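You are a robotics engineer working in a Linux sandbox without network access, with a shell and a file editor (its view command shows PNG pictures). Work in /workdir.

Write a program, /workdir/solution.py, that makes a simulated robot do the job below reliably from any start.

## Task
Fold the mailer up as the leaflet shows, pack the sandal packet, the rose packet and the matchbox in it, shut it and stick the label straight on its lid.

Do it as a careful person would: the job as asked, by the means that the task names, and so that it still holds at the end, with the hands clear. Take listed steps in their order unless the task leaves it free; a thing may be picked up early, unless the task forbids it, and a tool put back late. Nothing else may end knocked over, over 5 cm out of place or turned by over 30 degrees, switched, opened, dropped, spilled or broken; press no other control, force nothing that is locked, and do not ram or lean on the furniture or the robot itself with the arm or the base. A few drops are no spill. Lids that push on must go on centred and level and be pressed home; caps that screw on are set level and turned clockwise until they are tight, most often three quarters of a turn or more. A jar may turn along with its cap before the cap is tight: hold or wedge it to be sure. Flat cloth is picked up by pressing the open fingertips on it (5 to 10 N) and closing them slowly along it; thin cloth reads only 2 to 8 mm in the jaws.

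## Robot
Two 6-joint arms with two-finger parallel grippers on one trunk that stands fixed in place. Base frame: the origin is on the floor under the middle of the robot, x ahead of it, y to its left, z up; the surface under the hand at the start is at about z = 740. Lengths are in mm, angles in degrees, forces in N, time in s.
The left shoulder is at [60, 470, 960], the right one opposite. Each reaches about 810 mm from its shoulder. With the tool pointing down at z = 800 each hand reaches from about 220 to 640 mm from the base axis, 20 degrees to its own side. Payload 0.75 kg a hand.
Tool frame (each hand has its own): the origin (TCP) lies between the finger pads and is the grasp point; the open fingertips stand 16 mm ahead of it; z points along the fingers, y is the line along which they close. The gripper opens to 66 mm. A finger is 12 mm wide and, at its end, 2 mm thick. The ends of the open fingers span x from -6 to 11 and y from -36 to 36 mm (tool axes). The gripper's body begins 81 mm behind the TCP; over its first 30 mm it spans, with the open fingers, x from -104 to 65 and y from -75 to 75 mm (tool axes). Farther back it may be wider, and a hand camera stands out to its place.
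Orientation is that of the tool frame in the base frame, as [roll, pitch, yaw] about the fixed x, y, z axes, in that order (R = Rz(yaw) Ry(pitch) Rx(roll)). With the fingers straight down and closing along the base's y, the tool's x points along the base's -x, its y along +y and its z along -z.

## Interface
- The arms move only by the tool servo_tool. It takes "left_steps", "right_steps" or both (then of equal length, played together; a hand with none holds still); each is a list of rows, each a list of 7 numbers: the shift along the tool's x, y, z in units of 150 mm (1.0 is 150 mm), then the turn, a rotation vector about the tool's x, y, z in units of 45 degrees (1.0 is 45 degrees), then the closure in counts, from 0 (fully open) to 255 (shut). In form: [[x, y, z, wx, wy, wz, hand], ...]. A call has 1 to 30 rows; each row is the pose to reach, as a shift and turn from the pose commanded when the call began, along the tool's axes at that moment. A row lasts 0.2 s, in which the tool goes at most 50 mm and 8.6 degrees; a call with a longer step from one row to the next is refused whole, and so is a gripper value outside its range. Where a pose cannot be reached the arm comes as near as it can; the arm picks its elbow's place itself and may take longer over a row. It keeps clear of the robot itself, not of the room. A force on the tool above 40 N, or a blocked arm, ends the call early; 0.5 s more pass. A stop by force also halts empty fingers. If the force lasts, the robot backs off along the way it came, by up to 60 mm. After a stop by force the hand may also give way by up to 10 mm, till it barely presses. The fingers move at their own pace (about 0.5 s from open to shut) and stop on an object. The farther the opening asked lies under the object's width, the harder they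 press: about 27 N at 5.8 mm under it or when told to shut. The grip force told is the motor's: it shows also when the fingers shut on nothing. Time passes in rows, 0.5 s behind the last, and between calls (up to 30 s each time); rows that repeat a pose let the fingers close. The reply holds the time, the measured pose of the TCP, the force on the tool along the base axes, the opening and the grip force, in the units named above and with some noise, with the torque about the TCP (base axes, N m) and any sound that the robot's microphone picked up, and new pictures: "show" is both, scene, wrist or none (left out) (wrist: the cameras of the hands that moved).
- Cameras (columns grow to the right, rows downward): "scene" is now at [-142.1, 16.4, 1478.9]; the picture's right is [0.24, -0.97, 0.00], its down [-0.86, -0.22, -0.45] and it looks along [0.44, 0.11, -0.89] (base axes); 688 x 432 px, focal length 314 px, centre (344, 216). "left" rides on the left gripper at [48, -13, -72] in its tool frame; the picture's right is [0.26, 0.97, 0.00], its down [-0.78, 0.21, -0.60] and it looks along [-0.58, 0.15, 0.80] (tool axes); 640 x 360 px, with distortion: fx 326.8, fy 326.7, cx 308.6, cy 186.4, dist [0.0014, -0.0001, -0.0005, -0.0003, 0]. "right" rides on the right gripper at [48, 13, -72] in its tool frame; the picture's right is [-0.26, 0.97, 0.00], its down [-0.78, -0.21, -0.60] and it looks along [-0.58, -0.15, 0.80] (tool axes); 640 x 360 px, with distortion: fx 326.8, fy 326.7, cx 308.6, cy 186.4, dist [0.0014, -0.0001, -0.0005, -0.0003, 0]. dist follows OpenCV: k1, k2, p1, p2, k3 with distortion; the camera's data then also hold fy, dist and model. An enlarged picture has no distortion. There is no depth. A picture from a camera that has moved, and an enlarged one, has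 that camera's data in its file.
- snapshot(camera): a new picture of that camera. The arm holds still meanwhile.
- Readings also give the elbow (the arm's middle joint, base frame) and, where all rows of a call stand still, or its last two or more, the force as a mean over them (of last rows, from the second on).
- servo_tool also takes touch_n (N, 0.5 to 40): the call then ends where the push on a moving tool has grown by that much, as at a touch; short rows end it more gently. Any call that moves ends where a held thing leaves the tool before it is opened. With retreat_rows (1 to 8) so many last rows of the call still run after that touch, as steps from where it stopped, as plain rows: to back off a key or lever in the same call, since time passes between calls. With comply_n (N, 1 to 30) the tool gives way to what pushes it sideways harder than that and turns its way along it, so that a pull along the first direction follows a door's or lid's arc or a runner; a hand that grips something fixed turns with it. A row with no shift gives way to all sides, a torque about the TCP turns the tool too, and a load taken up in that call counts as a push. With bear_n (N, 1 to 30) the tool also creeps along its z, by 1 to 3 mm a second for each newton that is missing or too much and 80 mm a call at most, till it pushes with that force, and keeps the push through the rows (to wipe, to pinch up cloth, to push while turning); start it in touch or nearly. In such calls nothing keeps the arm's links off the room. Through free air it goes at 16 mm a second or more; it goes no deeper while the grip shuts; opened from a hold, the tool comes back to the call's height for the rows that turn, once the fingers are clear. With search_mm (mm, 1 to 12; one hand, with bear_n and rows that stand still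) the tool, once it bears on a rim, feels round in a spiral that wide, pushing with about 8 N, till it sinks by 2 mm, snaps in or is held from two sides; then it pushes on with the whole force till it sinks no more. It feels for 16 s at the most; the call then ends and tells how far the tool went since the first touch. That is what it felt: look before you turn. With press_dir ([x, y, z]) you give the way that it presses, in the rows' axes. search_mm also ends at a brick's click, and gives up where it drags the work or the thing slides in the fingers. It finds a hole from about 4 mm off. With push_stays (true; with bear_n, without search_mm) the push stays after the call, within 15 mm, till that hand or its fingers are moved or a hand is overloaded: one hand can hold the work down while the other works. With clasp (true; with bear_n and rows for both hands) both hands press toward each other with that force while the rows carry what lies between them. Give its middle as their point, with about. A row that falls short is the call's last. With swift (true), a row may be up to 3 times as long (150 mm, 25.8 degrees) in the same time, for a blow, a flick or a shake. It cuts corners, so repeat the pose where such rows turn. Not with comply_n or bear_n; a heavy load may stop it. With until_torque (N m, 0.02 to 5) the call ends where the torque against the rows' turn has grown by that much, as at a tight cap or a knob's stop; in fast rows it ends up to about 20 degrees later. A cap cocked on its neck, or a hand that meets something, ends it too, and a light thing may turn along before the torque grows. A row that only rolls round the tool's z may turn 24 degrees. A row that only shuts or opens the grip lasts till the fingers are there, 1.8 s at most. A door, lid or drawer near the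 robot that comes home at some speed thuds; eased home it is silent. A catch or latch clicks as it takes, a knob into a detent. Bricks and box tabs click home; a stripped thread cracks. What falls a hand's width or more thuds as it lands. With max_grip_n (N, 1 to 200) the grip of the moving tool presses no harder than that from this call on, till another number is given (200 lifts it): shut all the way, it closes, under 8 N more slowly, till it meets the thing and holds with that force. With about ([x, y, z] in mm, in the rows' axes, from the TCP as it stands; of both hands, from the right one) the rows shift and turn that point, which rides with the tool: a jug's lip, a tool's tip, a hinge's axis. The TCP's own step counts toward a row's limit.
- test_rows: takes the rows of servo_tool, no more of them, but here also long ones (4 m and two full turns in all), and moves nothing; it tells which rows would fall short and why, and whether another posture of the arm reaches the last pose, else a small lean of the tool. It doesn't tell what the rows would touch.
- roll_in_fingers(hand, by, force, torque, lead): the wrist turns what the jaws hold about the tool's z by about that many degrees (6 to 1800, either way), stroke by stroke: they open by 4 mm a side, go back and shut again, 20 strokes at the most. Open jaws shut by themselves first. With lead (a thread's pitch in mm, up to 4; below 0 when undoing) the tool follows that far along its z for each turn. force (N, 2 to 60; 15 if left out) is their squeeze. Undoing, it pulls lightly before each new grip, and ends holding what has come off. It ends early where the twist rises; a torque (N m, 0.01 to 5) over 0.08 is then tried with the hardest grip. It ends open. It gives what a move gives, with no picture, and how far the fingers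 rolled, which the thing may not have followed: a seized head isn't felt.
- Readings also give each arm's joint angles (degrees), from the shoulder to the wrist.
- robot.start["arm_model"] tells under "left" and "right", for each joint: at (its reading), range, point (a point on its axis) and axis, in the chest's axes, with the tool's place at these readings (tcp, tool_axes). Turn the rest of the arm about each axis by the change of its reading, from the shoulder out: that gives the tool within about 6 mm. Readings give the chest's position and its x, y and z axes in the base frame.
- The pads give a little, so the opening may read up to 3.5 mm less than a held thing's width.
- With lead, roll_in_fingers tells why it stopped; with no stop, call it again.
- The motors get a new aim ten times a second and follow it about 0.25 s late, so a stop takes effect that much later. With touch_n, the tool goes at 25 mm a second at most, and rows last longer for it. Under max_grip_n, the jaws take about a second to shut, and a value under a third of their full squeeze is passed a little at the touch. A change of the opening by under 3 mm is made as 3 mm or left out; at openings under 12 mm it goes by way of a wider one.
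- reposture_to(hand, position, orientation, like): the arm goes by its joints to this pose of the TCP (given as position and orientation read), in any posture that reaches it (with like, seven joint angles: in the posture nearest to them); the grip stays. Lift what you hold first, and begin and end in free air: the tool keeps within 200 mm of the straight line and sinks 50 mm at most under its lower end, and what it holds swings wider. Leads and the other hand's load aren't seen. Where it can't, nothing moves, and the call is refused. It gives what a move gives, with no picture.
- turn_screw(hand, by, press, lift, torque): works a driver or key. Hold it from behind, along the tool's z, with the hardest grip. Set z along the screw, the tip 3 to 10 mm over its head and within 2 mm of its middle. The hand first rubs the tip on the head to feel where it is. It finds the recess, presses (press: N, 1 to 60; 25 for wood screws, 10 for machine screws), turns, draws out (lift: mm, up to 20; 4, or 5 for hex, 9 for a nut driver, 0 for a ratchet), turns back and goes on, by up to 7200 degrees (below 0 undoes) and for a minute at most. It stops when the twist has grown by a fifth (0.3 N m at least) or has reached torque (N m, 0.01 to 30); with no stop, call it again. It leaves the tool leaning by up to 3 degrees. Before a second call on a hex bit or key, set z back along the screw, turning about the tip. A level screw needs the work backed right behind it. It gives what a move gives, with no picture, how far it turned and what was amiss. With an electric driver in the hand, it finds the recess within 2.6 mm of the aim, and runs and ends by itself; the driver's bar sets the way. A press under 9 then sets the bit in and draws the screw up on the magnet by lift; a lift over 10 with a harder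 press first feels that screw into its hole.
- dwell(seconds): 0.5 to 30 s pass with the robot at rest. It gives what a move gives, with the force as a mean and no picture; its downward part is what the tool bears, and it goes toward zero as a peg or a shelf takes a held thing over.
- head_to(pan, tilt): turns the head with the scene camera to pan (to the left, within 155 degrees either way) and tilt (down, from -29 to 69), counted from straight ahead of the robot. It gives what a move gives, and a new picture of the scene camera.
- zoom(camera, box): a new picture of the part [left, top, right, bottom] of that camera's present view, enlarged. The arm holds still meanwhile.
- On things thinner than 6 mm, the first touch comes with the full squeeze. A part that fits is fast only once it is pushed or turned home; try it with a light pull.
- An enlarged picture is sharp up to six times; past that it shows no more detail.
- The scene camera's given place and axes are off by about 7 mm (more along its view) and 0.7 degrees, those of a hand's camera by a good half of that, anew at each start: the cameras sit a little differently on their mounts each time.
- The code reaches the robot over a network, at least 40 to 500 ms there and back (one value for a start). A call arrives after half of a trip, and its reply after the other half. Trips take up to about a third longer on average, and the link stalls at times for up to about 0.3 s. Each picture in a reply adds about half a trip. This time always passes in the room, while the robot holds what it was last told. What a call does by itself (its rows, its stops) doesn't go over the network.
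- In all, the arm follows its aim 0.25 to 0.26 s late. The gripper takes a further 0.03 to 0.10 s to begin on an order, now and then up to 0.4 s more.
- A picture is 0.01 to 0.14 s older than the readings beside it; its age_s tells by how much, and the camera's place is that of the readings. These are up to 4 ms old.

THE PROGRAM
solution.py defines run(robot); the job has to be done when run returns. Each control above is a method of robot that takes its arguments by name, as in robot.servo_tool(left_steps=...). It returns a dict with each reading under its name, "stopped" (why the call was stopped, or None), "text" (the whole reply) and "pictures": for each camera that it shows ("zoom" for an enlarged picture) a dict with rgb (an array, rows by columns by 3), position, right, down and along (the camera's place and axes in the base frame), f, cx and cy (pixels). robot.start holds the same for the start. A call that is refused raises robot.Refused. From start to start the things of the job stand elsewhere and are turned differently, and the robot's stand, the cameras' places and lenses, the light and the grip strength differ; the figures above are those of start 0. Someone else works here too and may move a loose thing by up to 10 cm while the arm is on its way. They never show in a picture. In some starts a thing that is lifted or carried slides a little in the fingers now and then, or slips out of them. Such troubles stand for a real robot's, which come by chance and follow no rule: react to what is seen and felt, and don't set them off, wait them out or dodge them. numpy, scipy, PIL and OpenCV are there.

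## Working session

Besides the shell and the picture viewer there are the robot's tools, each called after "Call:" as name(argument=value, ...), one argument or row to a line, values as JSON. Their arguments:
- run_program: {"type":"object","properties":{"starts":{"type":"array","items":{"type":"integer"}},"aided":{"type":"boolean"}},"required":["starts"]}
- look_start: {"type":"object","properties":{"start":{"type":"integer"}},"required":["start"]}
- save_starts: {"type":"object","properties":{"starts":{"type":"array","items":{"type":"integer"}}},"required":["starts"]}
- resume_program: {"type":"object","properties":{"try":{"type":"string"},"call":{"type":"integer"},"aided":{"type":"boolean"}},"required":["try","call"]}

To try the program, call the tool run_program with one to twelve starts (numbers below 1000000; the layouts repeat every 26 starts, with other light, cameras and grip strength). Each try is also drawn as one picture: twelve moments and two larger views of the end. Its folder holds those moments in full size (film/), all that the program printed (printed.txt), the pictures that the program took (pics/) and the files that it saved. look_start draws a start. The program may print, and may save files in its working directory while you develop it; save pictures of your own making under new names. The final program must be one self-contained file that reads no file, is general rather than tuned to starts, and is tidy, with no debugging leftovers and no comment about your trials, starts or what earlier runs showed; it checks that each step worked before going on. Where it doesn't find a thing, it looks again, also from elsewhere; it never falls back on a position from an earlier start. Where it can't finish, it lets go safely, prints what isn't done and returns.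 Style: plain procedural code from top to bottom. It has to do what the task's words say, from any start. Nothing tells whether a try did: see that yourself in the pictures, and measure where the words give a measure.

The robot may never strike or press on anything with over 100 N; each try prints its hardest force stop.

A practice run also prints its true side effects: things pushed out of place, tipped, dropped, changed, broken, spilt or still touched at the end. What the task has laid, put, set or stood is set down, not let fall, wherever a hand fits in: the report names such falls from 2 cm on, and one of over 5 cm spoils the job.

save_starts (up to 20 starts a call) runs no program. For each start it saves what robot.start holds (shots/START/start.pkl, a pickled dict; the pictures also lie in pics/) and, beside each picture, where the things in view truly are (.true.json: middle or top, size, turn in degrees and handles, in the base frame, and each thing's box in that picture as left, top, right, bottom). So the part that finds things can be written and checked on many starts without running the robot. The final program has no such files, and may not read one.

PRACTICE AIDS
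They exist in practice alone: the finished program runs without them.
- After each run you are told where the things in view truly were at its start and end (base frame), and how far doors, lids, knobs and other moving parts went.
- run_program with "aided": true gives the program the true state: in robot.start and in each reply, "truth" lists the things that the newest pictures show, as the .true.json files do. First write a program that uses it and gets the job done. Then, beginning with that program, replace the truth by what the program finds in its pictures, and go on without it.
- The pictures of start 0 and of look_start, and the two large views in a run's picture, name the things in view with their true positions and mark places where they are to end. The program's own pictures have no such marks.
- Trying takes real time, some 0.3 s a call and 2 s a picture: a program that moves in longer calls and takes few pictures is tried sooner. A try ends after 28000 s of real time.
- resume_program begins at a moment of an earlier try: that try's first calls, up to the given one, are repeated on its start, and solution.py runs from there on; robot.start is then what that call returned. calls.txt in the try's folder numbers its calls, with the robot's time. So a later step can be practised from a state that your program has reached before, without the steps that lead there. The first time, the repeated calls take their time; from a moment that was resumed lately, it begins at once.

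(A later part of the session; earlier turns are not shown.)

```bash
cd /workdir && wc -l src/*.py && cat src/10_base.py
```

```text
  285 src/10_base.py
   58 src/15_box.py
  249 src/20_see.py
  150 src/22_track.py
   74 src/24_things.py
   46 src/25_hand.py
  163 src/26_room.py
  361 src/30_fold.py
  107 src/40_pack.py
  172 src/45_room.py
  145 src/50_shut.py
  105 src/60_label.py
   78 src/70_job.py
 1993 total
import itertools
import re

import cv2
import numpy as np
from scipy.ndimage import map_coordinates
from scipy.optimize import least_squares
from scipy.spatial import cKDTree
from scipy.spatial.transform import Rotation

HANDS = ("left", "right")
SIDE = {"left": 1, "right": -1}
TABLE = 740.0
CARD = 1.5
UP = np.array([0.0, 0.0, 1.0])
OPEN, SHUT = 0, 255
TIP = np.array([2.5, 0.0, 16.0])
UPPER_ARM, UPPER_ARM_LEAN, FOREARM, HAND = 305.9, 11.31, 300.0, 199.7
JOINT_LOW = np.array([-172, -100, 6, -170, -100, -171])
JOINT_HIGH = np.array([172, 68, 174, 170, 122, 171])
TOOL_IN_ARM = np.array([[0.0, 0, 1], [0, 1, 0], [-1, 0, 0]])

STIFFNESS = np.array([1.2, 4.6, 4.0, 1.2, 2.0, 0.15])
LAG_MIDDLE = np.array([0.0, -0.45, 0.25, 0.0, -0.3, 0.0])
LAG_SWING = np.array([0.17, 0.68, 0.45, 0.25, 0.25, 0.3])

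S = {}


class Failed(Exception):
    """A step of the job could not be done."""


# ---------------------------------------------------------------- geometry

def vec(*a):
    return np.array(a, float)


def unit(v):
    return np.asarray(v, float) / np.linalg.norm(v)


def sin(a):
    return np.sin(np.radians(a))


def cos(a):
    return np.cos(np.radians(a))


def tan(a):
    return np.tan(np.radians(a))


def atan2(y, x):
    return np.degrees(np.arctan2(y, x))


def wrap(a, period=360):
    return (a + period / 2) % period - period / 2


def rx(a):
    return np.array([[1, 0, 0], [0, cos(a), -sin(a)], [0, sin(a), cos(a)]])


def ry(a):
    return np.array([[cos(a), 0, sin(a)], [0, 1, 0], [-sin(a), 0, cos(a)]])


def rz(a):
    return np.array([[cos(a), -sin(a), 0], [sin(a), cos(a), 0], [0, 0, 1]])


def turn(w):
    return cv2.Rodrigues(np.radians(np.asarray(w, float)))[0]


def turn_of(R):
    return Rotation.from_matrix(R).as_rotvec(degrees=True)


def tool_axes(along, closing):
    """Tool orientation with the fingers along one direction, closing as near as can be along another."""
    z = unit(along)
    y = unit(closing - z * np.dot(closing, z))
    return np.column_stack([np.cross(y, z), y, z])


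# ---------------------------------------------------------------- arm kinematics

def shoulder(hand):
    return vec(60, 470 * SIDE[hand], 960)


def forward(hand, q):
    """TCP pose for the joints: waist, shoulder, elbow, forearm roll, wrist pitch, wrist roll."""
    waist = rz(q[0])
    fore = waist @ ry(q[1] + q[2] - 90)
    R = fore @ rx(q[3]) @ ry(q[4]) @ rx(q[5]) @ TOOL_IN_ARM
    elbow = shoulder(hand) + waist @ ry(q[1] + UPPER_ARM_LEAN) @ UP * UPPER_ARM
    return elbow + fore[:, 0] * FOREARM + R[:, 2] * HAND, R


def inverse(hand, p, R):
    """Joints for a TCP pose, with the elbow up and the wrist bent down."""
    w = p - R[:, 2] * HAND - shoulder(hand)
    d = np.linalg.norm(w)
    at_shoulder = np.degrees(np.arccos(np.clip((UPPER_ARM**2 + d * d - FOREARM**2) / (2 * UPPER_ARM * d), -1, 1)))
    at_elbow = np.degrees(np.arccos(np.clip((UPPER_ARM**2 + FOREARM**2 - d * d) / (2 * UPPER_ARM * FOREARM), -1, 1)))
    q0 = atan2(w[1], w[0])
    q1 = atan2(np.hypot(w[0], w[1]), w[2]) - at_shoulder - UPPER_ARM_LEAN
    q2 = 180 - at_elbow + UPPER_ARM_LEAN
    M = (rz(q0) @ ry(q1 + q2 - 90)).T @ R @ TOOL_IN_ARM.T
    return vec(q0, q1, q2, atan2(M[1, 0], -M[2, 0]), atan2(np.hypot(M[1, 0], M[2, 0]), M[0, 0]), atan2(M[0, 1], M[0, 2]))


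def read_pose(reply, hand):
    angles = reply[hand + "_orientation"]
    return vec(*reply[hand + "_position"]), Rotation.from_euler("xyz", angles, degrees=True).as_matrix()


def read_joints(reply, hand):
    return inverse(hand, *read_pose(reply, hand))


def pose_of(hand):
    """Where the TCP truly is."""
    return forward(hand, read_joints(S["reply"], hand) + S["offset"][hand])


def aim_of(hand):
    """Where the TCP is truly told to be."""
    return forward(hand, S["aim"][hand] + S["offset"][hand])


def joints_for(hand, p, R):
    return inverse(hand, p, R) - S["offset"][hand]


def reachable(hand, p, R):
    q = joints_for(hand, p, R)
    bulk = p + np.array([(-82, 0, -100), (0, 55, -95), (0, -55, -95), (50, 0, -78)]) @ R.T
    off_plate = np.hypot(np.maximum(bulk[:, 0] - 190, 0), np.maximum(bulk[:, 2] - 830, 0)).min() > 36
    return bool(np.all(q > JOINT_LOW + 3) and np.all(q < JOINT_HIGH - 3) and q[2] > 22 and q[4] > 8 and off_plate)


# ---------------------------------------------------------------- moving

def begin(robot):
    S.update(robot=robot, reply=robot.start, offset={h: np.zeros(6) for h in HANDS}, grip={h: OPEN for h in HANDS},
             command={}, aim={}, push={}, heading={}, mount={}, box=vec(360, 0, -90), angles=dict.fromkeys(PANELS, 0.0),
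             goods={}, clutter=np.zeros((0, 3)), carrying=None, clicks=0, locked=[], packed=[], stuck=None)
    for hand in HANDS:
        take_reading_as_aim(hand)


def take_reading_as_aim(hand):
    S["command"][hand] = S["aim"][hand] = read_joints(S["reply"], hand)
    S["push"][hand], S["heading"][hand] = np.zeros(3), np.zeros(6)


def wind_up(hand, q, push):
    """How far the soft joints must be told past their place for the fingertips to push with that force."""
    if not push.any():
        return np.zeros(6)
    tips = [p + R @ TIP for p, R in (forward(hand, q + d) for d in np.vstack([np.zeros(6), np.eye(6) * 0.01]))]
    return (np.array(tips[1:]) - tips[0]) @ push / (1000 * np.radians(0.01)) / STIFFNESS


def led(hand, path):
    """Commands for rows: each joint is told ahead of its aim by what load, friction and weight hold it back."""
    before, heading, out = S["aim"][hand] + wind_up(hand, S["aim"][hand], S["push"][hand]), S["heading"][hand], []
    for q, grip, push in path:
        loaded = q + wind_up(hand, q, push)
        heading = np.clip(heading + (loaded - before) / 0.12, -1, 1)
        out.append(dict(command=loaded + LAG_MIDDLE + LAG_SWING * heading, grip=grip, aim=q, push=push, heading=heading))
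        before = loaded
    return out


def paced(rows):
    """The hands' rows at equal length, with rows put in wherever a step is longer than the robot takes."""
    out, before = {hand: [] for hand in rows}, {hand: S["command"][hand] for hand in rows}
    for k in range(max(len(path) for path in rows.values())):
        now = {hand: path[min(k, len(path) - 1)] for hand, path in rows.items()}
        ends = [(forward(hand, before[hand]), forward(hand, now[hand]["command"])) for hand in rows]
        parts = 1 + int(max(max(np.linalg.norm(b[0] - a[0]) / 46, np.linalg.norm(turn_of(a[1].T @ b[1])) / 8) for a, b in ends))
        for hand, row in now.items():
            out[hand] += [dict(row, command=q) for q in np.linspace(before[hand], row["command"], parts + 1)[1:]]
            before[hand] = row["command"]
    return out


def play(rows, show="none", **options):
    """Run rows of (joint aims, closure, push) for one hand or both. Returns why the robot stopped, or None.
    Card that leaves the fingers is no reason to stop."""
    rows = paced({hand: led(hand, path) for hand, path in rows.items()})
    while any(rows.values()):
        steps, count = {}, min(30, *map(len, rows.values()))
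        for hand, path in rows.items():
            p0, R0 = forward(hand, S["command"][hand])
            steps[hand + "_steps"] = []
            for row in path[:count]:
                p, R = forward(hand, row["command"])
                steps[hand + "_steps"].append([float(x) for x in (*(R0.T @ (p - p0) / 150), *(turn_of(R0.T @ R) / 45), row["grip"])])
        reply = S["reply"] = S["robot"].servo_tool(show=show if count == len(path) else "none", **steps, **options)
        S["clicks"] += "click" in reply.get("heard", "")
        why = reply["stopped"] or next((v for k, v in reply.items() if "out of reach" in k), None)
        in_row = re.search(r"in row (\d+)", reply["stopped"] or "")
        count = min(count, int(in_row[1])) if in_row else count
        for hand, path in rows.items():
            for name, value in path[count - 1].items():
                S[name][hand] = value
        rows = {hand: path[count:] for hand, path in rows.items()}
        if why:
            for hand in HANDS if reply["stopped"] else rows:
                S["command"][hand] = read_joints(reply, hand)
            for hand in set(HANDS) - set(rows):
                if reply["stopped"] and S["push"][hand].any():
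                    play({hand: [(S["aim"][hand], S["grip"][hand], S["push"][hand] * share) for share in (0.5, 1, 1)]})
            if S["carrying"] or "left the tool" not in why:
                for hand in rows:
                    take_reading_as_aim(hand)
                return why
            rows = paced(rows)
    return None


def rows_through(hand, poses, step=20.0, grip=None, rest=0):
    """Rows that take the TCP along straight lines through true poses: (position, axes) or (position, axes, push)."""
    grip = S["grip"][hand] if grip is None else grip
    (p0, R0), f0 = aim_of(hand), S["push"][hand]
    rows = []
    for p, R, *push in poses:
        w, f = turn_of(R0.T @ R), push[0] if push else np.zeros(3)
        n = int(max(np.linalg.norm(p - p0) / step, np.linalg.norm(w) / min(5.5, step * 0.7),
                    np.linalg.norm(f - f0) / 4, 0.5) + 0.999)
        for t in np.arange(1, n + 1) / n:
            rows.append((joints_for(hand, p0 + (p - p0) * t, R0 @ turn(w * t)), grip, f0 + (f - f0) * t))
        p0, R0, f0 = p, R, f
    return rows + rows[-1:] * rest


def rows_along(hand, path, grip=None, rest=0):
    """Rows that take the arm along a closely sampled path of joints, easing in and out."""
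    grip = S["grip"][hand] if grip is None else grip
    poses = [forward(hand, q) for q in path]
    cost = np.cumsum([0] + [max(np.linalg.norm(b[0] - a[0]) / 42, np.linalg.norm(turn_of(a[1].T @ b[1])) / 7.2, 1e-6)
                            for a, b in zip(poses, poses[1:])])
    speeds = np.r_[0.5, np.ones(int(cost[-1])), 0.5, 0.2]
    rows = [(vec(*[np.interp(t, cost, joint) for joint in path.T]), grip, np.zeros(3))
            for t in np.cumsum(speeds) / speeds.sum() * cost[-1]]
    return rows + rows[-1:] * rest


def rows_swing(hand, p, R, grip=None, rest=0):
    """Rows that take the arm to a true pose straight by its joints."""
    return rows_along(hand, np.linspace(S["aim"][hand], joints_for(hand, p, R), 20), grip, rest)


def parked(hand):
    return vec(290, 410 * SIDE[hand], 1040), tool_axes(-UP, vec(0, 1, 0))


# ---------------------------------------------------------------- cameras

def camera_of(picture):
    axes = np.column_stack([picture["right"], picture["down"], picture["along"]])
    return dict(picture, p=vec(*picture["position"]), R=Rotation.from_matrix(axes).as_matrix())


def project(cam, points):
    d = (points - cam["p"]) @ cam["R"]
    x, y = d[..., 0] / d[..., 2], d[..., 1] / d[..., 2]
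    if cam.get("dist") is not None:
        k, r = cam["dist"], x * x + y * y
        s = 1 + k[0] * r + k[1] * r * r
        x, y = (x * s + 2 * k[2] * x * y + k[3] * (r + 2 * x * x), y * s + k[2] * (r + 2 * y * y) + 2 * k[3] * x * y)
    return np.stack([cam["cx"] - 0.5 + cam["f"] * x, cam["cy"] - 0.5 + cam.get("fy", cam["f"]) * y], -1)


def nudged(cam, x):
    return dict(cam, p=cam["p"] + x[:3], R=turn(x[3:]) @ cam["R"])
```

```bash
cd /workdir && cat src/30_fold.py
```

```text
# ---------------------------------------------------------------- folding the tray

TRAY = vec(358, -12, -90)


def press(hand, x, y, R, opening, force, height=CARD):
    """Set the fingertips on the flat card and press it to the table."""
    pose = tip_at(at(x, y, height + corner_drop(R) + abs(R[2, 1]) * (opening / 2 + 1)), R)
    swing(hand, shifted(pose, UP * 85), opening, max_grip_n=200)
    move(hand, [shifted(pose, UP * 10)], rest=2)
    move(hand, [pose, (*pose, -UP * force)], step=4, rest=1)


def press_floor(hand, x, y, towards, opening, force):
    press(hand, x, y, leaning(towards, np.cross(towards, UP), UP - vec(*towards) * (1, 1, 0)), opening, force)


def let_go(hand):
    pose = aim_of(hand)
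    move(hand, [pose, shifted(pose, UP * 8)], step=4)
    move(hand, [shifted(pose, UP * 85)])


def pry(hand, edge, out, length, mount, start, top, force):
    """Bend a flap up with one hand: one fingertip presses the card down just inside the crease, the other pinches
    the flap's edge towards it, and the hand tilts about the first."""
    out = vec(*out)
    pivot = at(*edge, CARD) - way(*out) * (length + 3.5)
    upright, axis, down = leaning(UP, out, mount), np.cross(way(*out), UP), -UP * 13
    width = length * cos(start) + 3.5

    def pose(tilt, opening, height=0.0):
        return tip_at(pivot + UP * height, turn(axis * tilt) @ upright, -way(*out), opening)

    wide = width + 5
    swing(hand, pose(0, wide, 70), wide, max_grip_n=200)
    move(hand, [pose(2, wide, 10)], rest=2)
    move(hand, [pose(2, wide), (*pose(2, wide), down)], step=4, rest=2)
    on_card = tip_of(hand, -way(*out))[2]
    move(hand, [(*pose(-1.6, wide), down), (*pose(-5, wide, wide * sin(3.4)), down)], step=3, rest=2)
    level = atan2(tip_of(hand, way(*out))[2] - on_card, wide)
    move(hand, [(*pose(level, wide), down), (*pose(level + 0.2, wide), down)], step=3, rest=1)
    move(hand, [(*pose(level + 0.2, width), down)], opening=width - 8, rest=6, max_grip_n=force)
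    pinched = opening_of(hand)
    move(hand, [(*pose(tilt, pinched), down) for tilt in np.linspace(level + 4, top, 5)], step=4)
    note("pry", level, width, pinched, opening_of(hand), S["reply"][hand + "_grasp_force"]); peek(hand)
    wait(3)
    move(hand, [pose(top, pinched, 1)], step=8, opening=pinched + 1, max_grip_n=200)
    move(hand, [pose(top, pinched + 5, 3)], opening=pinched + 5, rest=1)
    move(hand, [pose(top * 0.6, pinched + 5, 6), pose(0, pinched + 5, 16), pose(0, pinched + 5, 70)], step=12)


def pry_front_wall():
    start = max(0, S["angles"]["front"])
    pry("left", (-35, -99), (0, -1, 0), 48, (1, 0, 0), start, *((20, 7) if start < 4 else (28, 9)))
    look({"front": (start + 8, 10)})


def front_wall_grasp(floor, wall, lean=31):
    """The left hand's pose for holding the front wall, with the floor rolled up about the back crease by an angle
    and the wall pointing at another angle, counted from the lid's way upward."""
    crease = vec(-35, 51 - 102 * cos(floor), 102 * sin(floor) + CARD / 2)
    along = vec(0, cos(wall), sin(wall))
    R = leaning(along - vec(tan(lean), 0, 0), (0, sin(wall), -cos(wall)), (-1, 0, 0))
    return tip_at(at(*(crease + along * 24)), R)


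def raise_front_wall():
    """With the floor held down, lift the front wall's edge on a finger pad till it stands, and take hold of it."""
    R, inward = leaning((-0.6, -0.05, 1), (0, 1, 0), (-1, 0, 0)), way(0, 1, 0)

    def pose(angle, back=0):
        return tip_at(at(-33, -51.75 - 48 * cos(angle) - back, max(48 * sin(angle) - 12, 1 + corner_drop(R))), R, -inward, 66)

    start = S["angles"]["front"]
    swing("left", shifted(pose(start, 7), UP * 70), 66, max_grip_n=200)
    move("left", [shifted(pose(start, 7), UP * 10), pose(start, 7)], step=10, rest=1)
    move("left", [pose(start)] + [(*pose(a), inward * 2.5) for a in np.linspace(start, 85, 13)], step=5, rest=1)
    peek("left")
    p, R = front_wall_grasp(0, 95)
    play({"left": [(joints_for("left", p + inward * o / 2, R), counts(o), np.zeros(3))
                   for o in (66, 60, 50, 40, 30, 20, 10, 0, 0, 0)]})
    peek("left")


def crease_back_wall():
    """With the lid held flat, roll the floor over it by the front wall, and back again."""
    def pose(floor, push):
        return (*front_wall_grasp(floor, 95 - floor / 4, 31 + floor / 14),
                way(0, cos(floor), -sin(floor)) * push + way(0, sin(floor), cos(floor)) * push * min(1, floor / 80))

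    press("right", 62, 178, leaning((0.6, -0.05, 1), (1, 0, 0), (0, 1, 0)), 0, 14)
    move("left", [pose(floor, 2) for floor in np.linspace(7, 123, 18)], step=10, rest=1)
    peek("left")
    wait(8)
    move("left", [pose(floor, 0) for floor in np.linspace(115, 72, 5)], step=10, rest=1)
    let_go("right")
    park("right")
    move("left", [pose(floor, 0) for floor in np.linspace(65, 0, 8)], step=10, rest=1)
    S["angles"].update(front=85, back=62)


def crease_front_wall():
    """With the floor held down, push the front wall well past upright with the nearer finger."""
    R, inward = leaning((-0.6, 0, 1), (0, 1, 0), (-1, 0, 0)), way(0, 1, 0)

    def pose(angle, push=0):
        return (*tip_at(at(-35, -52 - 34 * cos(angle), 34 * sin(angle)), R, -inward, 40), way(0, sin(angle), cos(angle)) * push)

    move("left", [aim_of("left")], opening=40, rest=2)
    move("left", [pose(a, (a - 80) / 14) for a in np.linspace(85, 130, 6)], step=6, rest=1)
    peek("left")
    wait(8)
    move("left", [pose(a) for a in np.linspace(115, 55, 4)] + [shifted(pose(55), way(-30, 0, 70))], step=10)
    S["angles"]["front"] = 76


def crease_walls():
    before, flat = dict(S["angles"]), S["angles"]["back"] < 50
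    press_floor("right", *((45, 22, (0.7, 0, 1), 36) if flat else (45, 16, (0.7, 0.03, 1), 24)), 14)
    raise_front_wall()
    if flat:
        let_go("right")
        crease_back_wall()
        press_floor("right", 45, 16, (0.7, 0.03, 1), 24, 14)
    crease_front_wall()
    let_go("right")
    park(*HANDS)
    S["angles"] = before
    look({"front": (76, 15), "back": (62, 15)})


def fold_ear(hand, wall):
    """Sweep an ear in with a fingertip, far past square, so that it springs back to about square."""
    s = -SIDE[hand]
    end, opening, lean, last = (1, 50, 0, 40) if wall == "back" else (-1, 0, 0.12, 36)
    R = leaning((0.5 * s, lean, 1), (0, 1, 0), (-s, 0, 0))

    def pose(x, y, z=17):
        return tip_at(at(s * x, end * y, z), R, way(0, end, 0), opening)

    arc = [(121, 56), (114, 41), (103, 31), (89, 28), (77, 29), (68, last - 6), (63, last)]
    swing(hand, pose(160, 78, 75), opening, max_grip_n=200)
    move(hand, [pose(146, 78, 35), pose(138, 78, 20), pose(123, 78)], step=12)
    move(hand, [pose(*p) for p in arc], step=8, rest=2)
    peek(hand)
    wait(8)
    move(hand, [pose(*p) for p in arc[-2:1:-1]] + [pose(130, 28, 30), pose(160, 28, 85)], step=12)


def open_ears(hand):
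    return [wall for wall in ("back", "front") if S["angles"][f"{hand} {wall} ear"] < 72]


def fold_ears(hand):
    s, walls = -SIDE[hand], open_ears(hand)
    press_floor(other(hand), -120 * s, -8, (-0.15 * s, -0.05, 1), 60, 12)
    for wall in walls:
        fold_ear(hand, wall)
    let_go(other(hand))
    look({**{f"{hand} {wall} ear": (86, 15) for wall in walls}, **{wall: (S["angles"][wall], 6) for wall in ("front", "back")}})


def pry_side(hand):
    s = -SIDE[hand]
    pry(hand, (185 * s, -22), (s, 0, 0), 49, (0, -1, 0), max(0, side_fold(hand)), 27, 8)
    look({hand + " top": (2, 4), hand + " inner": (9, 8)})


def raise_side(hand):
    """Lift the side's pried end on a finger pad and push its outer wall up against the ears."""
    s = -SIDE[hand]
    R, inward = leaning((0.45 * s, -0.2, 1), (1, 0, 0), (0, 1, 0)), way(-s, 0, 0)

    def pose(x, z):
        return tip_at(at(s * x, -24, z + corner_drop(R)), R, -inward, 66)

    press(other(hand), -28 * s, -6, leaning((-0.35 * s, -0.1, 1), (0, 1, 0), (-s, 0, 0)), 40, 14)
    swing(hand, pose(198, 70), 66, max_grip_n=200)
    move(hand, [pose(198, 10), pose(196, 1.5)], step=10, rest=1)
    path = [(186, 1), (180, 4), (172, 14), (160, 30), (145, 44), (128, 50), (108, 46), (95, 40), (84, 38)]
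    move(hand, [(*pose(x, z), inward * 1.5) for x, z in path], step=6, rest=1)
    peek(hand)
    wait(5)
    move(hand, [pose(110, 40), pose(135, 45), pose(145, 100)], step=12)
    let_go(other(hand))
    look({hand + " outer": (50, 20), hand + " top": (2, 4), hand + " inner": (12, 5), **{wall: (S["angles"][wall], 4) for wall in ("front", "back")}})


def release(hand, opening, away):
    """Ease off, open, and take the hand that way."""
    pose = aim_of(hand)
    move(hand, [pose], step=4, rest=1)
    move(hand, [pose], opening=opening, rest=2, max_grip_n=200)
    move(hand, [shifted(pose, away)], step=15)


def pinch_front_wall(hand):
    """Take the front wall by its faces and stand it up."""
    s = -SIDE[hand]
    R = leaning((0.15 * s, -cos(87), 1), (0, 1, 0), (s, 0, 0))

    def pose(angle, z=20):
        return tip_at(at(25 * s, -51 - 30 * cos(angle), z), R)

    start = S["angles"]["front"]
    swing(hand, pose(start, 95), 34, max_grip_n=200)
    move(hand, [pose(start, 60), pose(start)], step=10, rest=1)
    move(hand, [pose(88)], opening=0, rest=5, max_grip_n=15)
    move(hand, [(*pose(88), -UP * 6)], step=4, rest=1)


def stand_walls(hand):
    """With the front wall held upright, draw the back wall up by one fingertip on its ear's top edge, till the
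    other fingertip comes down on the front ear. The two then hold both walls."""
    s = -SIDE[hand]

    def contact(wall, angle):
        end, t = (1, 0.15) if wall == "back" else (-1, 0.5)
        return folded(f"{hand} {wall} ear", {**S["angles"], wall: angle}, (s * (105.5 + 24.8 * t), end * (96 - 14 * t), CARD / 2))

    a, b = contact("front", 87), contact("back", 87)
    span, middle = (b - a) * (0, 1, 1), (a[0] + b[0]) / 2
    R = leaning(np.cross((1, 0, 0), unit(span)) + (0.3 * s, 0, 0), span, (-s, 0, 0))
    opening, start = np.linalg.norm(span) - 3, S["angles"]["back"]

    def pose(back, push, lift=0.0):
        b = vec(middle, *contact("back", back)[1:])
        strut = unit(vec(middle, 51, 0) - b)
        return (*tip_at(at(*(b - span / 2)) + UP * lift, R), way(*strut) * push - way(0, 1, 0) * min(push, (back - start) / 18))

    pinch_front_wall(other(hand))
    swing(hand, shifted(pose(start, 0), way(s * 30, -15, 50)), opening, max_grip_n=200)
    first = start - 4
    for _ in range(4):
        move(hand, [pose(first, 0, 10)], step=10, rest=2)
        move(hand, [pose(first, 0), (*pose(first, 0)[:2], -UP * 5)], step=3, rest=1)
        peek(hand)
        move(hand, [pose(b, 5) for b in np.linspace(start, 86, 9)[1:]], step=3, rest=1)
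        move(hand, [(*pose(87, 0)[:2], way(0, -1, -8))], step=3, rest=2)
        peek(hand)
        standing = {**S["angles"], "front": 87, "back": 86}
        cam = scene_view(carried(panel_frames(S["box"], standing), FLAT_PANEL, FLAT), 18)
        seen, angles, share = fit_mailer(cam, S["box"], standing, {"back": 8, hand + " outer": 10})
        note("  stood", first - start, angles["back"], share, seen - S["box"], angles[hand + " outer"])
        if 84.5 < angles["back"] < 90 or share < 0.4:
            S["angles"] = standing
            release(other(hand), 24, way(0, -15, 80))
            return
        first = np.clip(first + angles["back"] - 87.5, start - 14, start + 4)
        move(hand, [pose(b, 2) for b in np.linspace(80, start, 4)] + [pose(start, 0, 10)], step=5)
    raise Failed("the back wall could not be stood upright")


def side_grasp(hand, height):
    return tip_at(at(-SIDE[hand] * 83.3, -3, height), leaning((0, -0.22, 1), (1, 0, 0), (0, -1, 0)))


def hold_side(hand):
    """Keep the tray in place by a side that is locked."""
    swing(hand, side_grasp(hand, 85), 30, max_grip_n=200)
    move(hand, [side_grasp(hand, 60), side_grasp(hand, 20)], step=12, rest=1)
    move(hand, [side_grasp(hand, 20)], opening=0, rest=5, max_grip_n=15)
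    move(hand, [(*side_grasp(hand, 20), -UP * 8)], step=4, rest=1)


def side_fold(hand):
    return S["angles"][hand + " top"] + S["angles"][hand + " inner"]


def side_is_in(hand):
    return S["angles"][hand + " outer"] > 80 and side_fold(hand) > 155


def roll_side(hand):
    """Roll the side's inner wall over the ears with one finger while the other backs the outer wall.
    Tells whether the fingers got down on both sides of the wall."""
    s = -SIDE[hand]
    R, inward = side_grasp(hand, 0)[1], way(-s, 0, 0)

    def row(outer, fold, away=0.0):
        creases = {hand + " outer": outer, hand + " top": fold / 2, hand + " inner": fold / 2}
        tip, under = folded(hand + " inner", creases, [(s * 174, -3, 0), (s * 174, -3, 1)])
        opening = min(46, np.interp(fold, (110, 145), (97, 88.5)) - s * tip[0]) if fold > 85 else 46 - away
        return (joints_for(hand, *tip_at(at(*tip) - inward * away, R, inward, opening)), counts(opening),
                way(*(under - tip)) * 1.5 * (outer > low + 10))

    low, fold = np.clip(S["angles"][hand + " outer"] - 20, 0, 25), np.clip(side_fold(hand) + 5, 20, 80)
    start = forward(hand, row(low, fold, 24)[0] + S["offset"][hand])
    swing(hand, shifted(start, UP * 60), 22, max_grip_n=200)
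    move(hand, [start], step=12)
    play({hand: [row(low, fold, away) for away in (18, 12, 6)] + [row(o, fold) for o in np.linspace(low, 72, 14)]
          + [row(o, f) for o, f in np.linspace((74, fold + 5), (86, max(60, fold + 10)), 7)]})
    peek(hand)
    for folds in (np.arange(max(65, fold + 15), 121, 4.5), np.r_[np.linspace(124, 180, 14), 180]):
        stopped = play({hand: [row(86 + max(0, f - 120) / 15, f) for f in (*folds, folds[-1])]})
        peek(hand)
        if stopped or pose_of(hand)[0][2] > aim_of(hand)[0][2] + 10:
            return False
    return True


def seat_side(hand):
    """Pinch the side's two walls lightly and slide down them, which draws the tab into its slot."""
    move(hand, [side_grasp(hand, 17)], step=4, rest=1)
    move(hand, [side_grasp(hand, 17)], opening=0, rest=8, max_grip_n=3)
    move(hand, [(*side_grasp(hand, 15), -UP * 4), (*side_grasp(hand, 7), -UP * 4)], step=1, rest=2)
    peek(hand)


def click_side(hand):
    """Press the side's top strip down till its tab clicks home."""
    s, clicks = -SIDE[hand], S["clicks"]
    pose = tip_at(at(s * 83.3, -3, 50), leaning((0.1 * s, -0.05, 1), (0, 1, 0), (s, 0, 0)))
    swing(hand, shifted(pose, UP * 35), 16, max_grip_n=200)
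    move(hand, [shifted(pose, UP * 10)], rest=2)
    move(hand, [pose], step=4)
    for force in (8, 19):
        if S["clicks"] == clicks and tip_of(hand)[2] > TABLE + 46:
            move(hand, [(*pose, -UP * force)], step=4, rest=8)
            peek(hand)
    let_go(hand)


def lock_side(hand):
    """Close one side of the tray. Till a side is locked, the other hand must hold the front and back walls upright."""
    holder, clicks, before = other(hand), S["clicks"], dict(S["angles"])
    hold_side(holder) if S["locked"] else stand_walls(holder)
    again = side_is_in(hand)
    if again:
        swing(hand, side_grasp(hand, 85), 36, max_grip_n=200)
        rolled = not move(hand, [side_grasp(hand, 60), side_grasp(hand, 16)], step=12)
    else:
        rolled = roll_side(hand)
    if rolled:
        seat_side(hand)
    release(hand, max(22, opening_of(hand)), way(0, -10, 62))
    if rolled and S["clicks"] == clicks:
        click_side(hand)
    release(holder, 24, way(0, -12, 65)) if S["locked"] else let_go(holder)
    shut = {"front": (88, 5), "back": (88, 5), hand + " outer": (90, 8), hand + " top": (87, 15), hand + " inner": (93, 15),
            hand + " front ear": (89, 1), hand + " back ear": (89, 1)}
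    S["angles"].update({name: angle for name, (angle, _) in shut.items()})
    park(*HANDS)
    S["angles"] = before
    look({**shut, **{f"{holder} {name}": (before[f"{holder} {name}"], 4) for name in ("front ear", "back ear", "outer")}})
    if side_is_in(hand) and (S["clicks"] > clicks or again):
        S["locked"].append(hand)


def shift_tray():
    """Take the tray by its right side and draw it to where it is packed and shut."""
    start, poses = S["box"], []
    hold_side("right")
    for S["box"] in np.linspace(start, TRAY, 5):
        poses.append((*side_grasp("right", 20), -UP * 2))
    move("right", poses, step=8, rest=2)
    release("right", 24, way(0, -12, 65))
    look()
```

```bash
cd /workdir && cat src/15_box.py src/25_hand.py src/26_room.py src/40_pack.py
```

```text
# ---------------------------------------------------------------- the mailer's shape
# Its own axes: x to its right, y from the front wall towards the lid, z up; the origin is its floor's middle.
# Each panel has a parent, a point on its crease, the way it sticks out from there, and its outline, all in the flat blank.

def mirrored(half):
    return half + [(-x, y) for x, y in half[::-1]]


def list_panels():
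    notch = [(-9, -92), (-4, -88.5), (4, -88.5), (9, -92)]
    panels = {
        "floor": (None, (0, 0), (0, 1), mirrored([(85.7, -51), (85.7, 51)])),
        "front": ("floor", (0, -51), (0, -1), mirrored([(11.2, -99), (83.3, -99), (83.3, -51)]) + notch),
        "back": ("floor", (0, 51), (0, 1), mirrored([(83.3, 51), (83.3, 99)])),
        "lid": ("back", (0, 99), (0, 1), mirrored([(78, 99), (78, 198)])),
        "tuck": ("lid", (0, 198), (0, 1), mirrored([(73, 198), (73, 223), (71.6, 232.4), (65.3, 239.3), (55, 241.3)]))}
    ear = [(83.3, 52.5), (127, 53.3), (130.3, 57), (130.3, 82), (105.5, 96), (83.3, 97.5)]
    inner = [(138.7, -49.4), (184.9, -46.3), (184.9, -9.5), (187.8, -9), (187.8, 9), (184.9, 9.5), (184.9, 46.3), (138.7, 49.4)]
    wing = [(78, 99), (80.3, 98.9), (90.7, 102.9), (100.8, 112.3), (109.5, 125.6), (117.5, 143), (117.5, 180.5), (78, 194)]
    for hand, s in SIDE.items():
        for name, parent, crease, outline in (
                ("front ear", "front", 83.3, [(x, -y) for x, y in ear[::-1]]), ("back ear", "back", 83.3, ear),
                ("outer", "floor", 85.7, [(85.7, -52), (133.8, -52), (133.8, 52), (85.7, 52)]),
                ("top", hand + " outer", 133.8, [(133.8, -49.4), (138.7, -49.4), (138.7, 49.4), (133.8, 49.4)]),
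                ("inner", hand + " top", 138.7, inner), ("wing", "lid", 78, wing)):
            panels[hand + " " + name] = (parent, (-s * crease, 0), (-s, 0), [(-s * x, y) for x, y in outline[::-s]])
    return panels


PANELS = list_panels()


def folded(name, angles, points):
    """Where points of a panel, given in the flat blank, lie in the mailer's axes with the creases at these angles."""
    points = np.asarray(points, float)
    while name != "floor":
        parent, crease, out, _ = PANELS[name]
        pivot = vec(*crease, CARD / 2)
        points = (points - pivot) @ turn(np.cross(vec(*out, 0), UP) * angles.get(name, 0.0)).T + pivot
        name = parent
    return points


def place(pose, points):
    """Points in the axes of a thing at pose (x, y, yaw), in the base frame; z counts from the table."""
    return np.asarray(points, float) @ rz(pose[2]).T + vec(pose[0], pose[1], TABLE)


def at(*point):
    """A point in the mailer's axes, in the base frame."""
    return place(S["box"], point)


def way(*direction):
    """A direction in the mailer's axes, in the base frame."""
    return rz(S["box"][2]) @ vec(*direction)


# ---------------------------------------------------------------- hand poses

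def counts(opening):
    return int(round(np.clip(255 * (1 - opening / 66), 0, 255)))


def opening_of(hand):
    return S["reply"][hand + "_opening"]


def leaning(towards, closing, mount):
    """Tool axes from directions in the mailer's axes: where the wrist lies from the fingertips, the line along
    which the fingers close, and the side on which the bulky camera mount is to stand."""
    R = tool_axes(-way(*towards), way(*closing))
    return R if R[:, 0] @ way(*mount) < 0 else R @ rz(180)


def tip_at(point, R, side=0, opening=0.0):
    """TCP pose that puts a fingertip (that on the side of a direction, or the middle of both) at a point."""
    finger = np.sign(R[:, 1] @ side) if np.ndim(side) else 0
    return point - R @ (TIP + vec(0, finger * opening / 2, 0)), R


def tip_of(hand, side=0):
    p, R = pose_of(hand)
    return p - tip_at(np.zeros(3), R, side, opening_of(hand))[0]


def corner_drop(R):
    """How far a fingertip's lower corner lies under the middle of its end."""
    return 5 * abs(R[2, 0])


def move(hand, poses, step=20.0, opening=None, rest=0, **options):
    grip = None if opening is None else counts(opening)
    return play({hand: rows_through(hand, poses, step, grip, rest)}, **options)


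def shifted(pose, by):
    return pose[0] + by, pose[1]


def wait(seconds):
    S["reply"] = S["robot"].dwell(seconds=seconds)


# ---------------------------------------------------------------- keeping clear of things

def arm_balls(hand, q, opening):
    """Balls that together hold a hand and its forearm: their centres and radii. q are the true joints."""
    p, R = forward(hand, q)
    balls = [(-82, 0, -100, 28), (50, -13 * SIDE[hand], -78, 14)] + [(0, 0, z, 33) for z in (-130, -165, -200)]
    for s in (1, -1):
        balls += [(2 - 3 * t, s * (opening / 2 + 2 + 12 * t), 16 - 70 * t, 4 + 16 * t) for t in (0.05, 0.2, 0.4, 0.65, 1)]
        balls += [(0, s * y, z, 22) for y in (20, 55) for z in (-88, -110)]
    if hand == "right" and S["carrying"] in GOODS:
        balls += [(x, 0, 12, 24) for x in (-20, 20)]
    if hand == "left" and S["carrying"] == "label":
        balls += [(x, 0, z, 18) for x in (-20, 20) for z in (35, 75)]
    balls, fore = np.array(balls), (rz(q[0]) @ ry(q[1] + q[2] - 90))[:, 0]
    forearm = p - R[:, 2] * HAND - np.outer(np.arange(35, FOREARM, 35), fore)
    return np.vstack([p + balls[:, :3] @ R.T, forearm]), np.r_[balls[:, 3], np.full(len(forearm), 34)]


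def balls_now(hand):
    return arm_balls(hand, S["aim"][hand] + S["offset"][hand], 66 * (1 - S["grip"][hand] / 255))


def block_points(pose, size, shift=(0, 0, 0)):
    """Points all through a block that stands on the table."""
    axes = [np.linspace(-a / 2, a / 2, int(a / 9) + 2) for a in size]
    return place(pose, np.stack(np.meshgrid(*axes), -1).reshape(-1, 3) + (0, 0, size[2] / 2) + shift)


def mailer_points():
    return carried(panel_frames(S["box"], S["angles"]), FLAT_PANEL, FLAT)


def obstacles(without=None, mailer=True):
    goods = [block_points(pose, GOODS[name]) for name, pose in S["goods"].items() if name not in (without, S["carrying"])]
    return cKDTree(np.vstack([S["clutter"], *goods] + [mailer_points()] * mailer))


def room_for(hand, q, opening, things):
    """How far the hand, at these joints, keeps from the things, the robot's plate and the other arm."""
    centres, radii = arm_balls(hand, q + S["offset"][hand], opening)
    others, other_radii = balls_now(other(hand))
    plate = np.hypot(np.maximum(centres[:, 0] - 190, 0), np.maximum(centres[:, 2] - 830, 0))
    arm = (np.linalg.norm(centres[:, None] - others, axis=2) - other_radii).min(1)
    return (np.min([things.query(centres, distance_upper_bound=80)[0], plate, arm, centres[:, 2] - TABLE + 8], 0) - radii).min()


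def plan_swing(hand, goal, opening):
    """A path of the joints to a goal, bowed upward, inward or aside as little as it takes to keep clear."""
    start, things, t = S["aim"][hand], obstacles(), np.linspace(0, 1, 41)[:, None]
    ends = [(forward(hand, q)[0], room_for(hand, q, opening, things)) for q in (start, goal)]
    bows = [vec(aside * SIDE[hand], -up - inward / 2, inward, 0, up / 2, 0)
            for up in (0, 5, 10, 17, 26, 36) for inward in (0, 14, 30) for aside in (0, 8, 18, 32)]
    best = (-np.inf, None)
    for bow in sorted(bows, key=np.linalg.norm):
        path = start + (goal - start) * t * t * (3 - 2 * t) + np.sin(np.pi * t) * bow
        path = np.clip(path, np.minimum(JOINT_LOW + 3, np.minimum(start, goal)), np.maximum(JOINT_HIGH - 3, np.maximum(start, goal)))
        spare = np.inf
        for q in path[1:-1]:
            p = forward(hand, q)[0]
            wanted = min(22, *[room - 3 + 0.2 * np.linalg.norm(p - end) for end, room in ends])
            spare = min(spare, room_for(hand, q, opening, things) - wanted)
            if spare <= best[0]:
                break
        if spare > best[0]:
            best = (spare, path)
        if spare >= 0:
            break
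    if best[0] < 0: note("  tight swing", hand, best[0], [e[1] for e in ends])
    return best[1]


def swing(hand, pose, opening=None, rest=0, **options):
    """Take the hand through the air to a pose."""
    now = 66 * (1 - S["grip"][hand] / 255)
    path = plan_swing(hand, joints_for(hand, *pose), now if opening is None else max(now, opening))
    return play({hand: rows_along(hand, path, None if opening is None else counts(opening), rest)}, **options)


def park(*hands):
    for hand in sorted(hands, key=lambda hand: -aim_of(hand)[0][2]):
        if np.linalg.norm(aim_of(hand)[0] - parked(hand)[0]) > 20:
            swing(hand, parked(hand))


def other(hand):
    return HANDS[hand == "left"]


# ---------------------------------------------------------------- looking

def scene_view(points, margin=12):
    return dict(zoom_on(points, margin), arms=[balls_now(hand) for hand in HANDS])


def whole_table():
    return scene_view([(x, y, TABLE) for x in (220, 700) for y in (-360, 400)], 0)


def hand_view(hand):
    """The newest picture of a hand's camera, with the camera's true pose."""
    p, R = pose_of(hand)
    centres, radii = arm_balls(hand, read_joints(S["reply"], hand) + S["offset"][hand], opening_of(hand))
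    fingers, mount = (centres - p) @ R[:, 2] > -40, S["mount"][hand]
    return dict(S["reply"]["pictures"][hand], p=p + R @ mount["p"], R=R @ mount["R"], arms=[(centres[fingers], radii[fingers])])


def look(doubts=None):
    """With the hands out of the way, find the mailer again, and the angles of those creases that are in doubt.
    doubts gives each one's likely angle and by how much that may be off."""
    park(*HANDS)
    doubts = {**{name: (S["angles"][name], 1.5) for name in ("front", "back")}, **(doubts or {})}
    before, spreads = S["box"], {name: spread for name, (_, spread) in doubts.items()}
    guesses = [{**S["angles"], **{name: angle for name, (angle, _) in doubts.items()}}, S["angles"]]
    for attempt in range(3):
        if attempt:
            S["angles"] = guesses[attempt - 1]
            S["box"] = search_mailer(whole_table())[0]
        S["angles"] = guesses[0]
        cam, fits = scene_view(mailer_points(), 18), []
        for angles in guesses:
            fits.append(fit_mailer(cam, S["box"], angles, spreads))
            if fits[-1][2] > 0.85:
                break
        pose, angles, share = max(fits, key=lambda fit: fit[2])
        if share > 0.55:
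            S["box"], S["angles"] = vec(*pose[:2], wrap(pose[2] + 90) - 90), angles
            note("look", [round(float(f[2]), 2) for f in fits], seen_against_truth(spreads))
            return
        note("  lost %.2f" % share, pose, angles_now())
        S["box"] = before
    raise Failed("the mailer was lost from sight")


def find_on_table(name, near=None):
    """Measure a good or the label in a close view; look for it all over the table if it is not near that pose."""
    base = FEEDER_TOP if name == "label" else CARD / 2
    sides = [(130, 450), (-60, 300)] if name == "label" else [(-400, 40), (-140, 300), (-540, -160)]
    for side in [None] + sides + sides[:1]:
        if side:
            near = find_thing(scene_view([(x, y, TABLE + base) for x in (260, 700) for y in side], 0), name, base, least=0.45)
        if near is not None:
            pose = find_thing(scene_view(block_corners(near, SIZES[name], base)), name, base, near, 0.6)
            note(name, S["share"], thing_against_truth(name, pose))
            if pose is not None:
                return vec(*pose[:2], wrap(pose[2] + 90, 180) - 90)
    raise Failed(f"the {name} was not found")


def find_clutter():
    """Note where the things stand that are no part of the job: whatever is not the table's colour, and the feeder."""
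    cam, pitch = scene_view([(x, y, TABLE) for x in (250, 720) for y in (-500, 320)], 0), 5
    plan = from_above(cam, (250, 720), (-500, 320), pitch, TABLE)
    hue, saturation, _ = cv2.cvtColor(plan.astype(np.float32), cv2.COLOR_RGB2HSV).transpose(2, 0, 1)
    vivid = (abs(hue - 195) > 38) & (saturation > 0.33)
    v, u = np.nonzero(cv2.morphologyEx(((warmth(plan)[1] > -0.015) | vivid).astype(np.uint8), cv2.MORPH_OPEN, np.ones((3, 3))))
    spots = np.c_[250 + u * pitch, -500 + v * pitch, u * 0 + TABLE]
    feeder = np.vstack([block_points(S["label"], (120, 118, FEEDER_TOP), (0, 42, 0)),
                        block_points(S["label"], (60, 24, 1), (0, -28, FEEDER_TOP))])
    known = np.vstack([mailer_points(), feeder] + [block_points(pose, GOODS[name]) for name, pose in S["goods"].items()])
    spots = spots[cKDTree(project(cam, known)).query(project(cam, spots))[0] > 12 * cam["f"] / 900]
    S["clutter"] = np.vstack([spots + UP * z for z in (8, 28, 46)] + [feeder])


# ---------------------------------------------------------------- the goods

BERTHS = {"sandal packet": -36, "rose packet": 36, "matchbox": 0}
GENTLE = 9
ALL_HOLDS = sorted(((flip, lean, sideways) for flip in (0, 1) for lean in range(-40, 41, 5) for sideways in (0, -8, 8, -14, 14)),
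                   key=lambda hold: abs(hold[1]) + 3 * abs(hold[2]))
PACKING_HOLDS = [(flip, lean, 0) for lean in (15, 20, 25, 10) for flip in (0, 1)]


def good_grasp(pose, hold, height=0.0):
    """TCP pose that holds a good across its width. hold is (half turns, lean along it, lean across it)."""
    flip, lean, sideways = hold
    R = rz(pose[2] + 180 * flip) @ ry(sideways) @ rx(lean) @ tool_axes(-UP, vec(1, 0, 0))
    return tip_at(place(pose, (0, 0, height + 8 + 10 * abs(sin(sideways)))), R)


def can_hold(name, pose, hold, things):
    return (all(reachable("right", *good_grasp(pose, hold, z)) for z in (0, 60))
            and room_for("right", joints_for("right", *good_grasp(pose, hold)), GOODS[name][0] + 14, things) > 2)


def holds_for(name, pose, holds):
    things = obstacles(name)
    return (hold for hold in holds if can_hold(name, pose, hold, things))


def pick(name, hold):
    """Lift a good, if the hand's camera still shows it in its place. Tells whether it is in the hand."""
    pose, (width, _, height) = S["goods"][name], GOODS[name]
    swing("right", good_grasp(pose, hold, 60), width + 16, max_grip_n=200)
    move("right", [good_grasp(pose, hold, height + 4)], step=12, rest=2, show="wrist")
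    seen = find_thing(hand_view("right"), name, CARD / 2, pose, 0.45)
    note("  hover", name, S["share"], None if seen is None else seen - pose)
    if seen is not None and np.linalg.norm(seen - pose) < 9:
        move("right", [good_grasp(pose, hold)], step=8, rest=2)
        move("right", [good_grasp(pose, hold)], opening=0, rest=6, max_grip_n=GENTLE)
        note(name, state("right"), S["reply"]["right_grasp_force"])
        S["carrying"] = name
        move("right", [good_grasp(pose, hold, 6), good_grasp(pose, hold, 30)], step=10)
    return still_holds(name)


def still_holds(name):
    if S["carrying"] and S["reply"]["right_grasp_force"] < 2:
        wait(1.5)
    if abs(opening_of("right") - GOODS[name][0]) > 6:
        S["carrying"] = None
    return S["carrying"] == name


def set_down(name, pose, hold, opening, aside=0.0):
    """Lower the held good till it stands, open, and lift the hand."""
    move("right", [good_grasp(pose, hold, 12)], step=10)
    move("right", [good_grasp(pose, hold, 1), (*good_grasp(pose, hold, 0), -UP)], step=4, rest=2)
    note(name, state("right"))
    S["carrying"], S["goods"][name] = None, pose
    move("right", [shifted(good_grasp(pose, hold, 1), aside)], opening=opening, rest=2, max_grip_n=200)
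    move("right", [shifted(good_grasp(pose, hold, z), aside) for z in (20, 64)], step=12)


def find_goods(names):
    park(*HANDS)
    for name in names:
        S["goods"][name] = find_on_table(name, S["goods"].get(name))


def berth(x, y=4):
    return vec(*at(x, y, 0)[:2], S["box"][2])


def spread_packets():
    """Part the two packets with the backs of the fingers, to make room between them."""
    hold = (0, 15, 0)
    swing("right", good_grasp(berth(0), hold, 64), 10, rest=1, max_grip_n=200)
    move("right", [good_grasp(berth(0), hold, CARD)], step=10, rest=1)
    play({"right": [(S["aim"]["right"], counts(o), np.zeros(3)) for o in (20, 26, 32, 38, 42, 42, 42, 34, 34)]})
    move("right", [good_grasp(berth(0), hold, 64)], step=12)


def is_packed(name):
    """Whether the good's colour shows inside the tray."""
    inside = place(S["box"], [(x, y, GOODS[name][2]) for x in range(-76, 77, 3) for y in range(-46, 47, 3)])
    cam = scene_view(inside)
    area = np.nansum(sample(likeness(cam["rgb"], name), project(cam, inside))) * 9
    note("  packed?", name, area / GOODS[name][0] / GOODS[name][1], goods_in_box())
    return area > 0.45 * GOODS[name][0] * GOODS[name][1]


def pack(name):
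    """Carry a good over the tray's right side into its berth."""
    find_goods([name])
    hold = next(holds_for(name, S["goods"][name], PACKING_HOLDS), None)
    if hold is None:
        put_aside(name)
    elif pick(name, hold):
        inside, goal = (0, *hold[1:]), berth(BERTHS[name])
        swing("right", good_grasp(berth(150, -10), inside, 60))
        if still_holds(name):
            move("right", [good_grasp(goal, inside, 60)], step=25, rest=1)
        if still_holds(name):
            set_down(name, goal, inside, GOODS[name][0] + 5, way(-np.sign(BERTHS[name]) * 1.5, 0, 0))
    look()
    if is_packed(name):
        S["packed"].append(name)
        del S["goods"][name]
```

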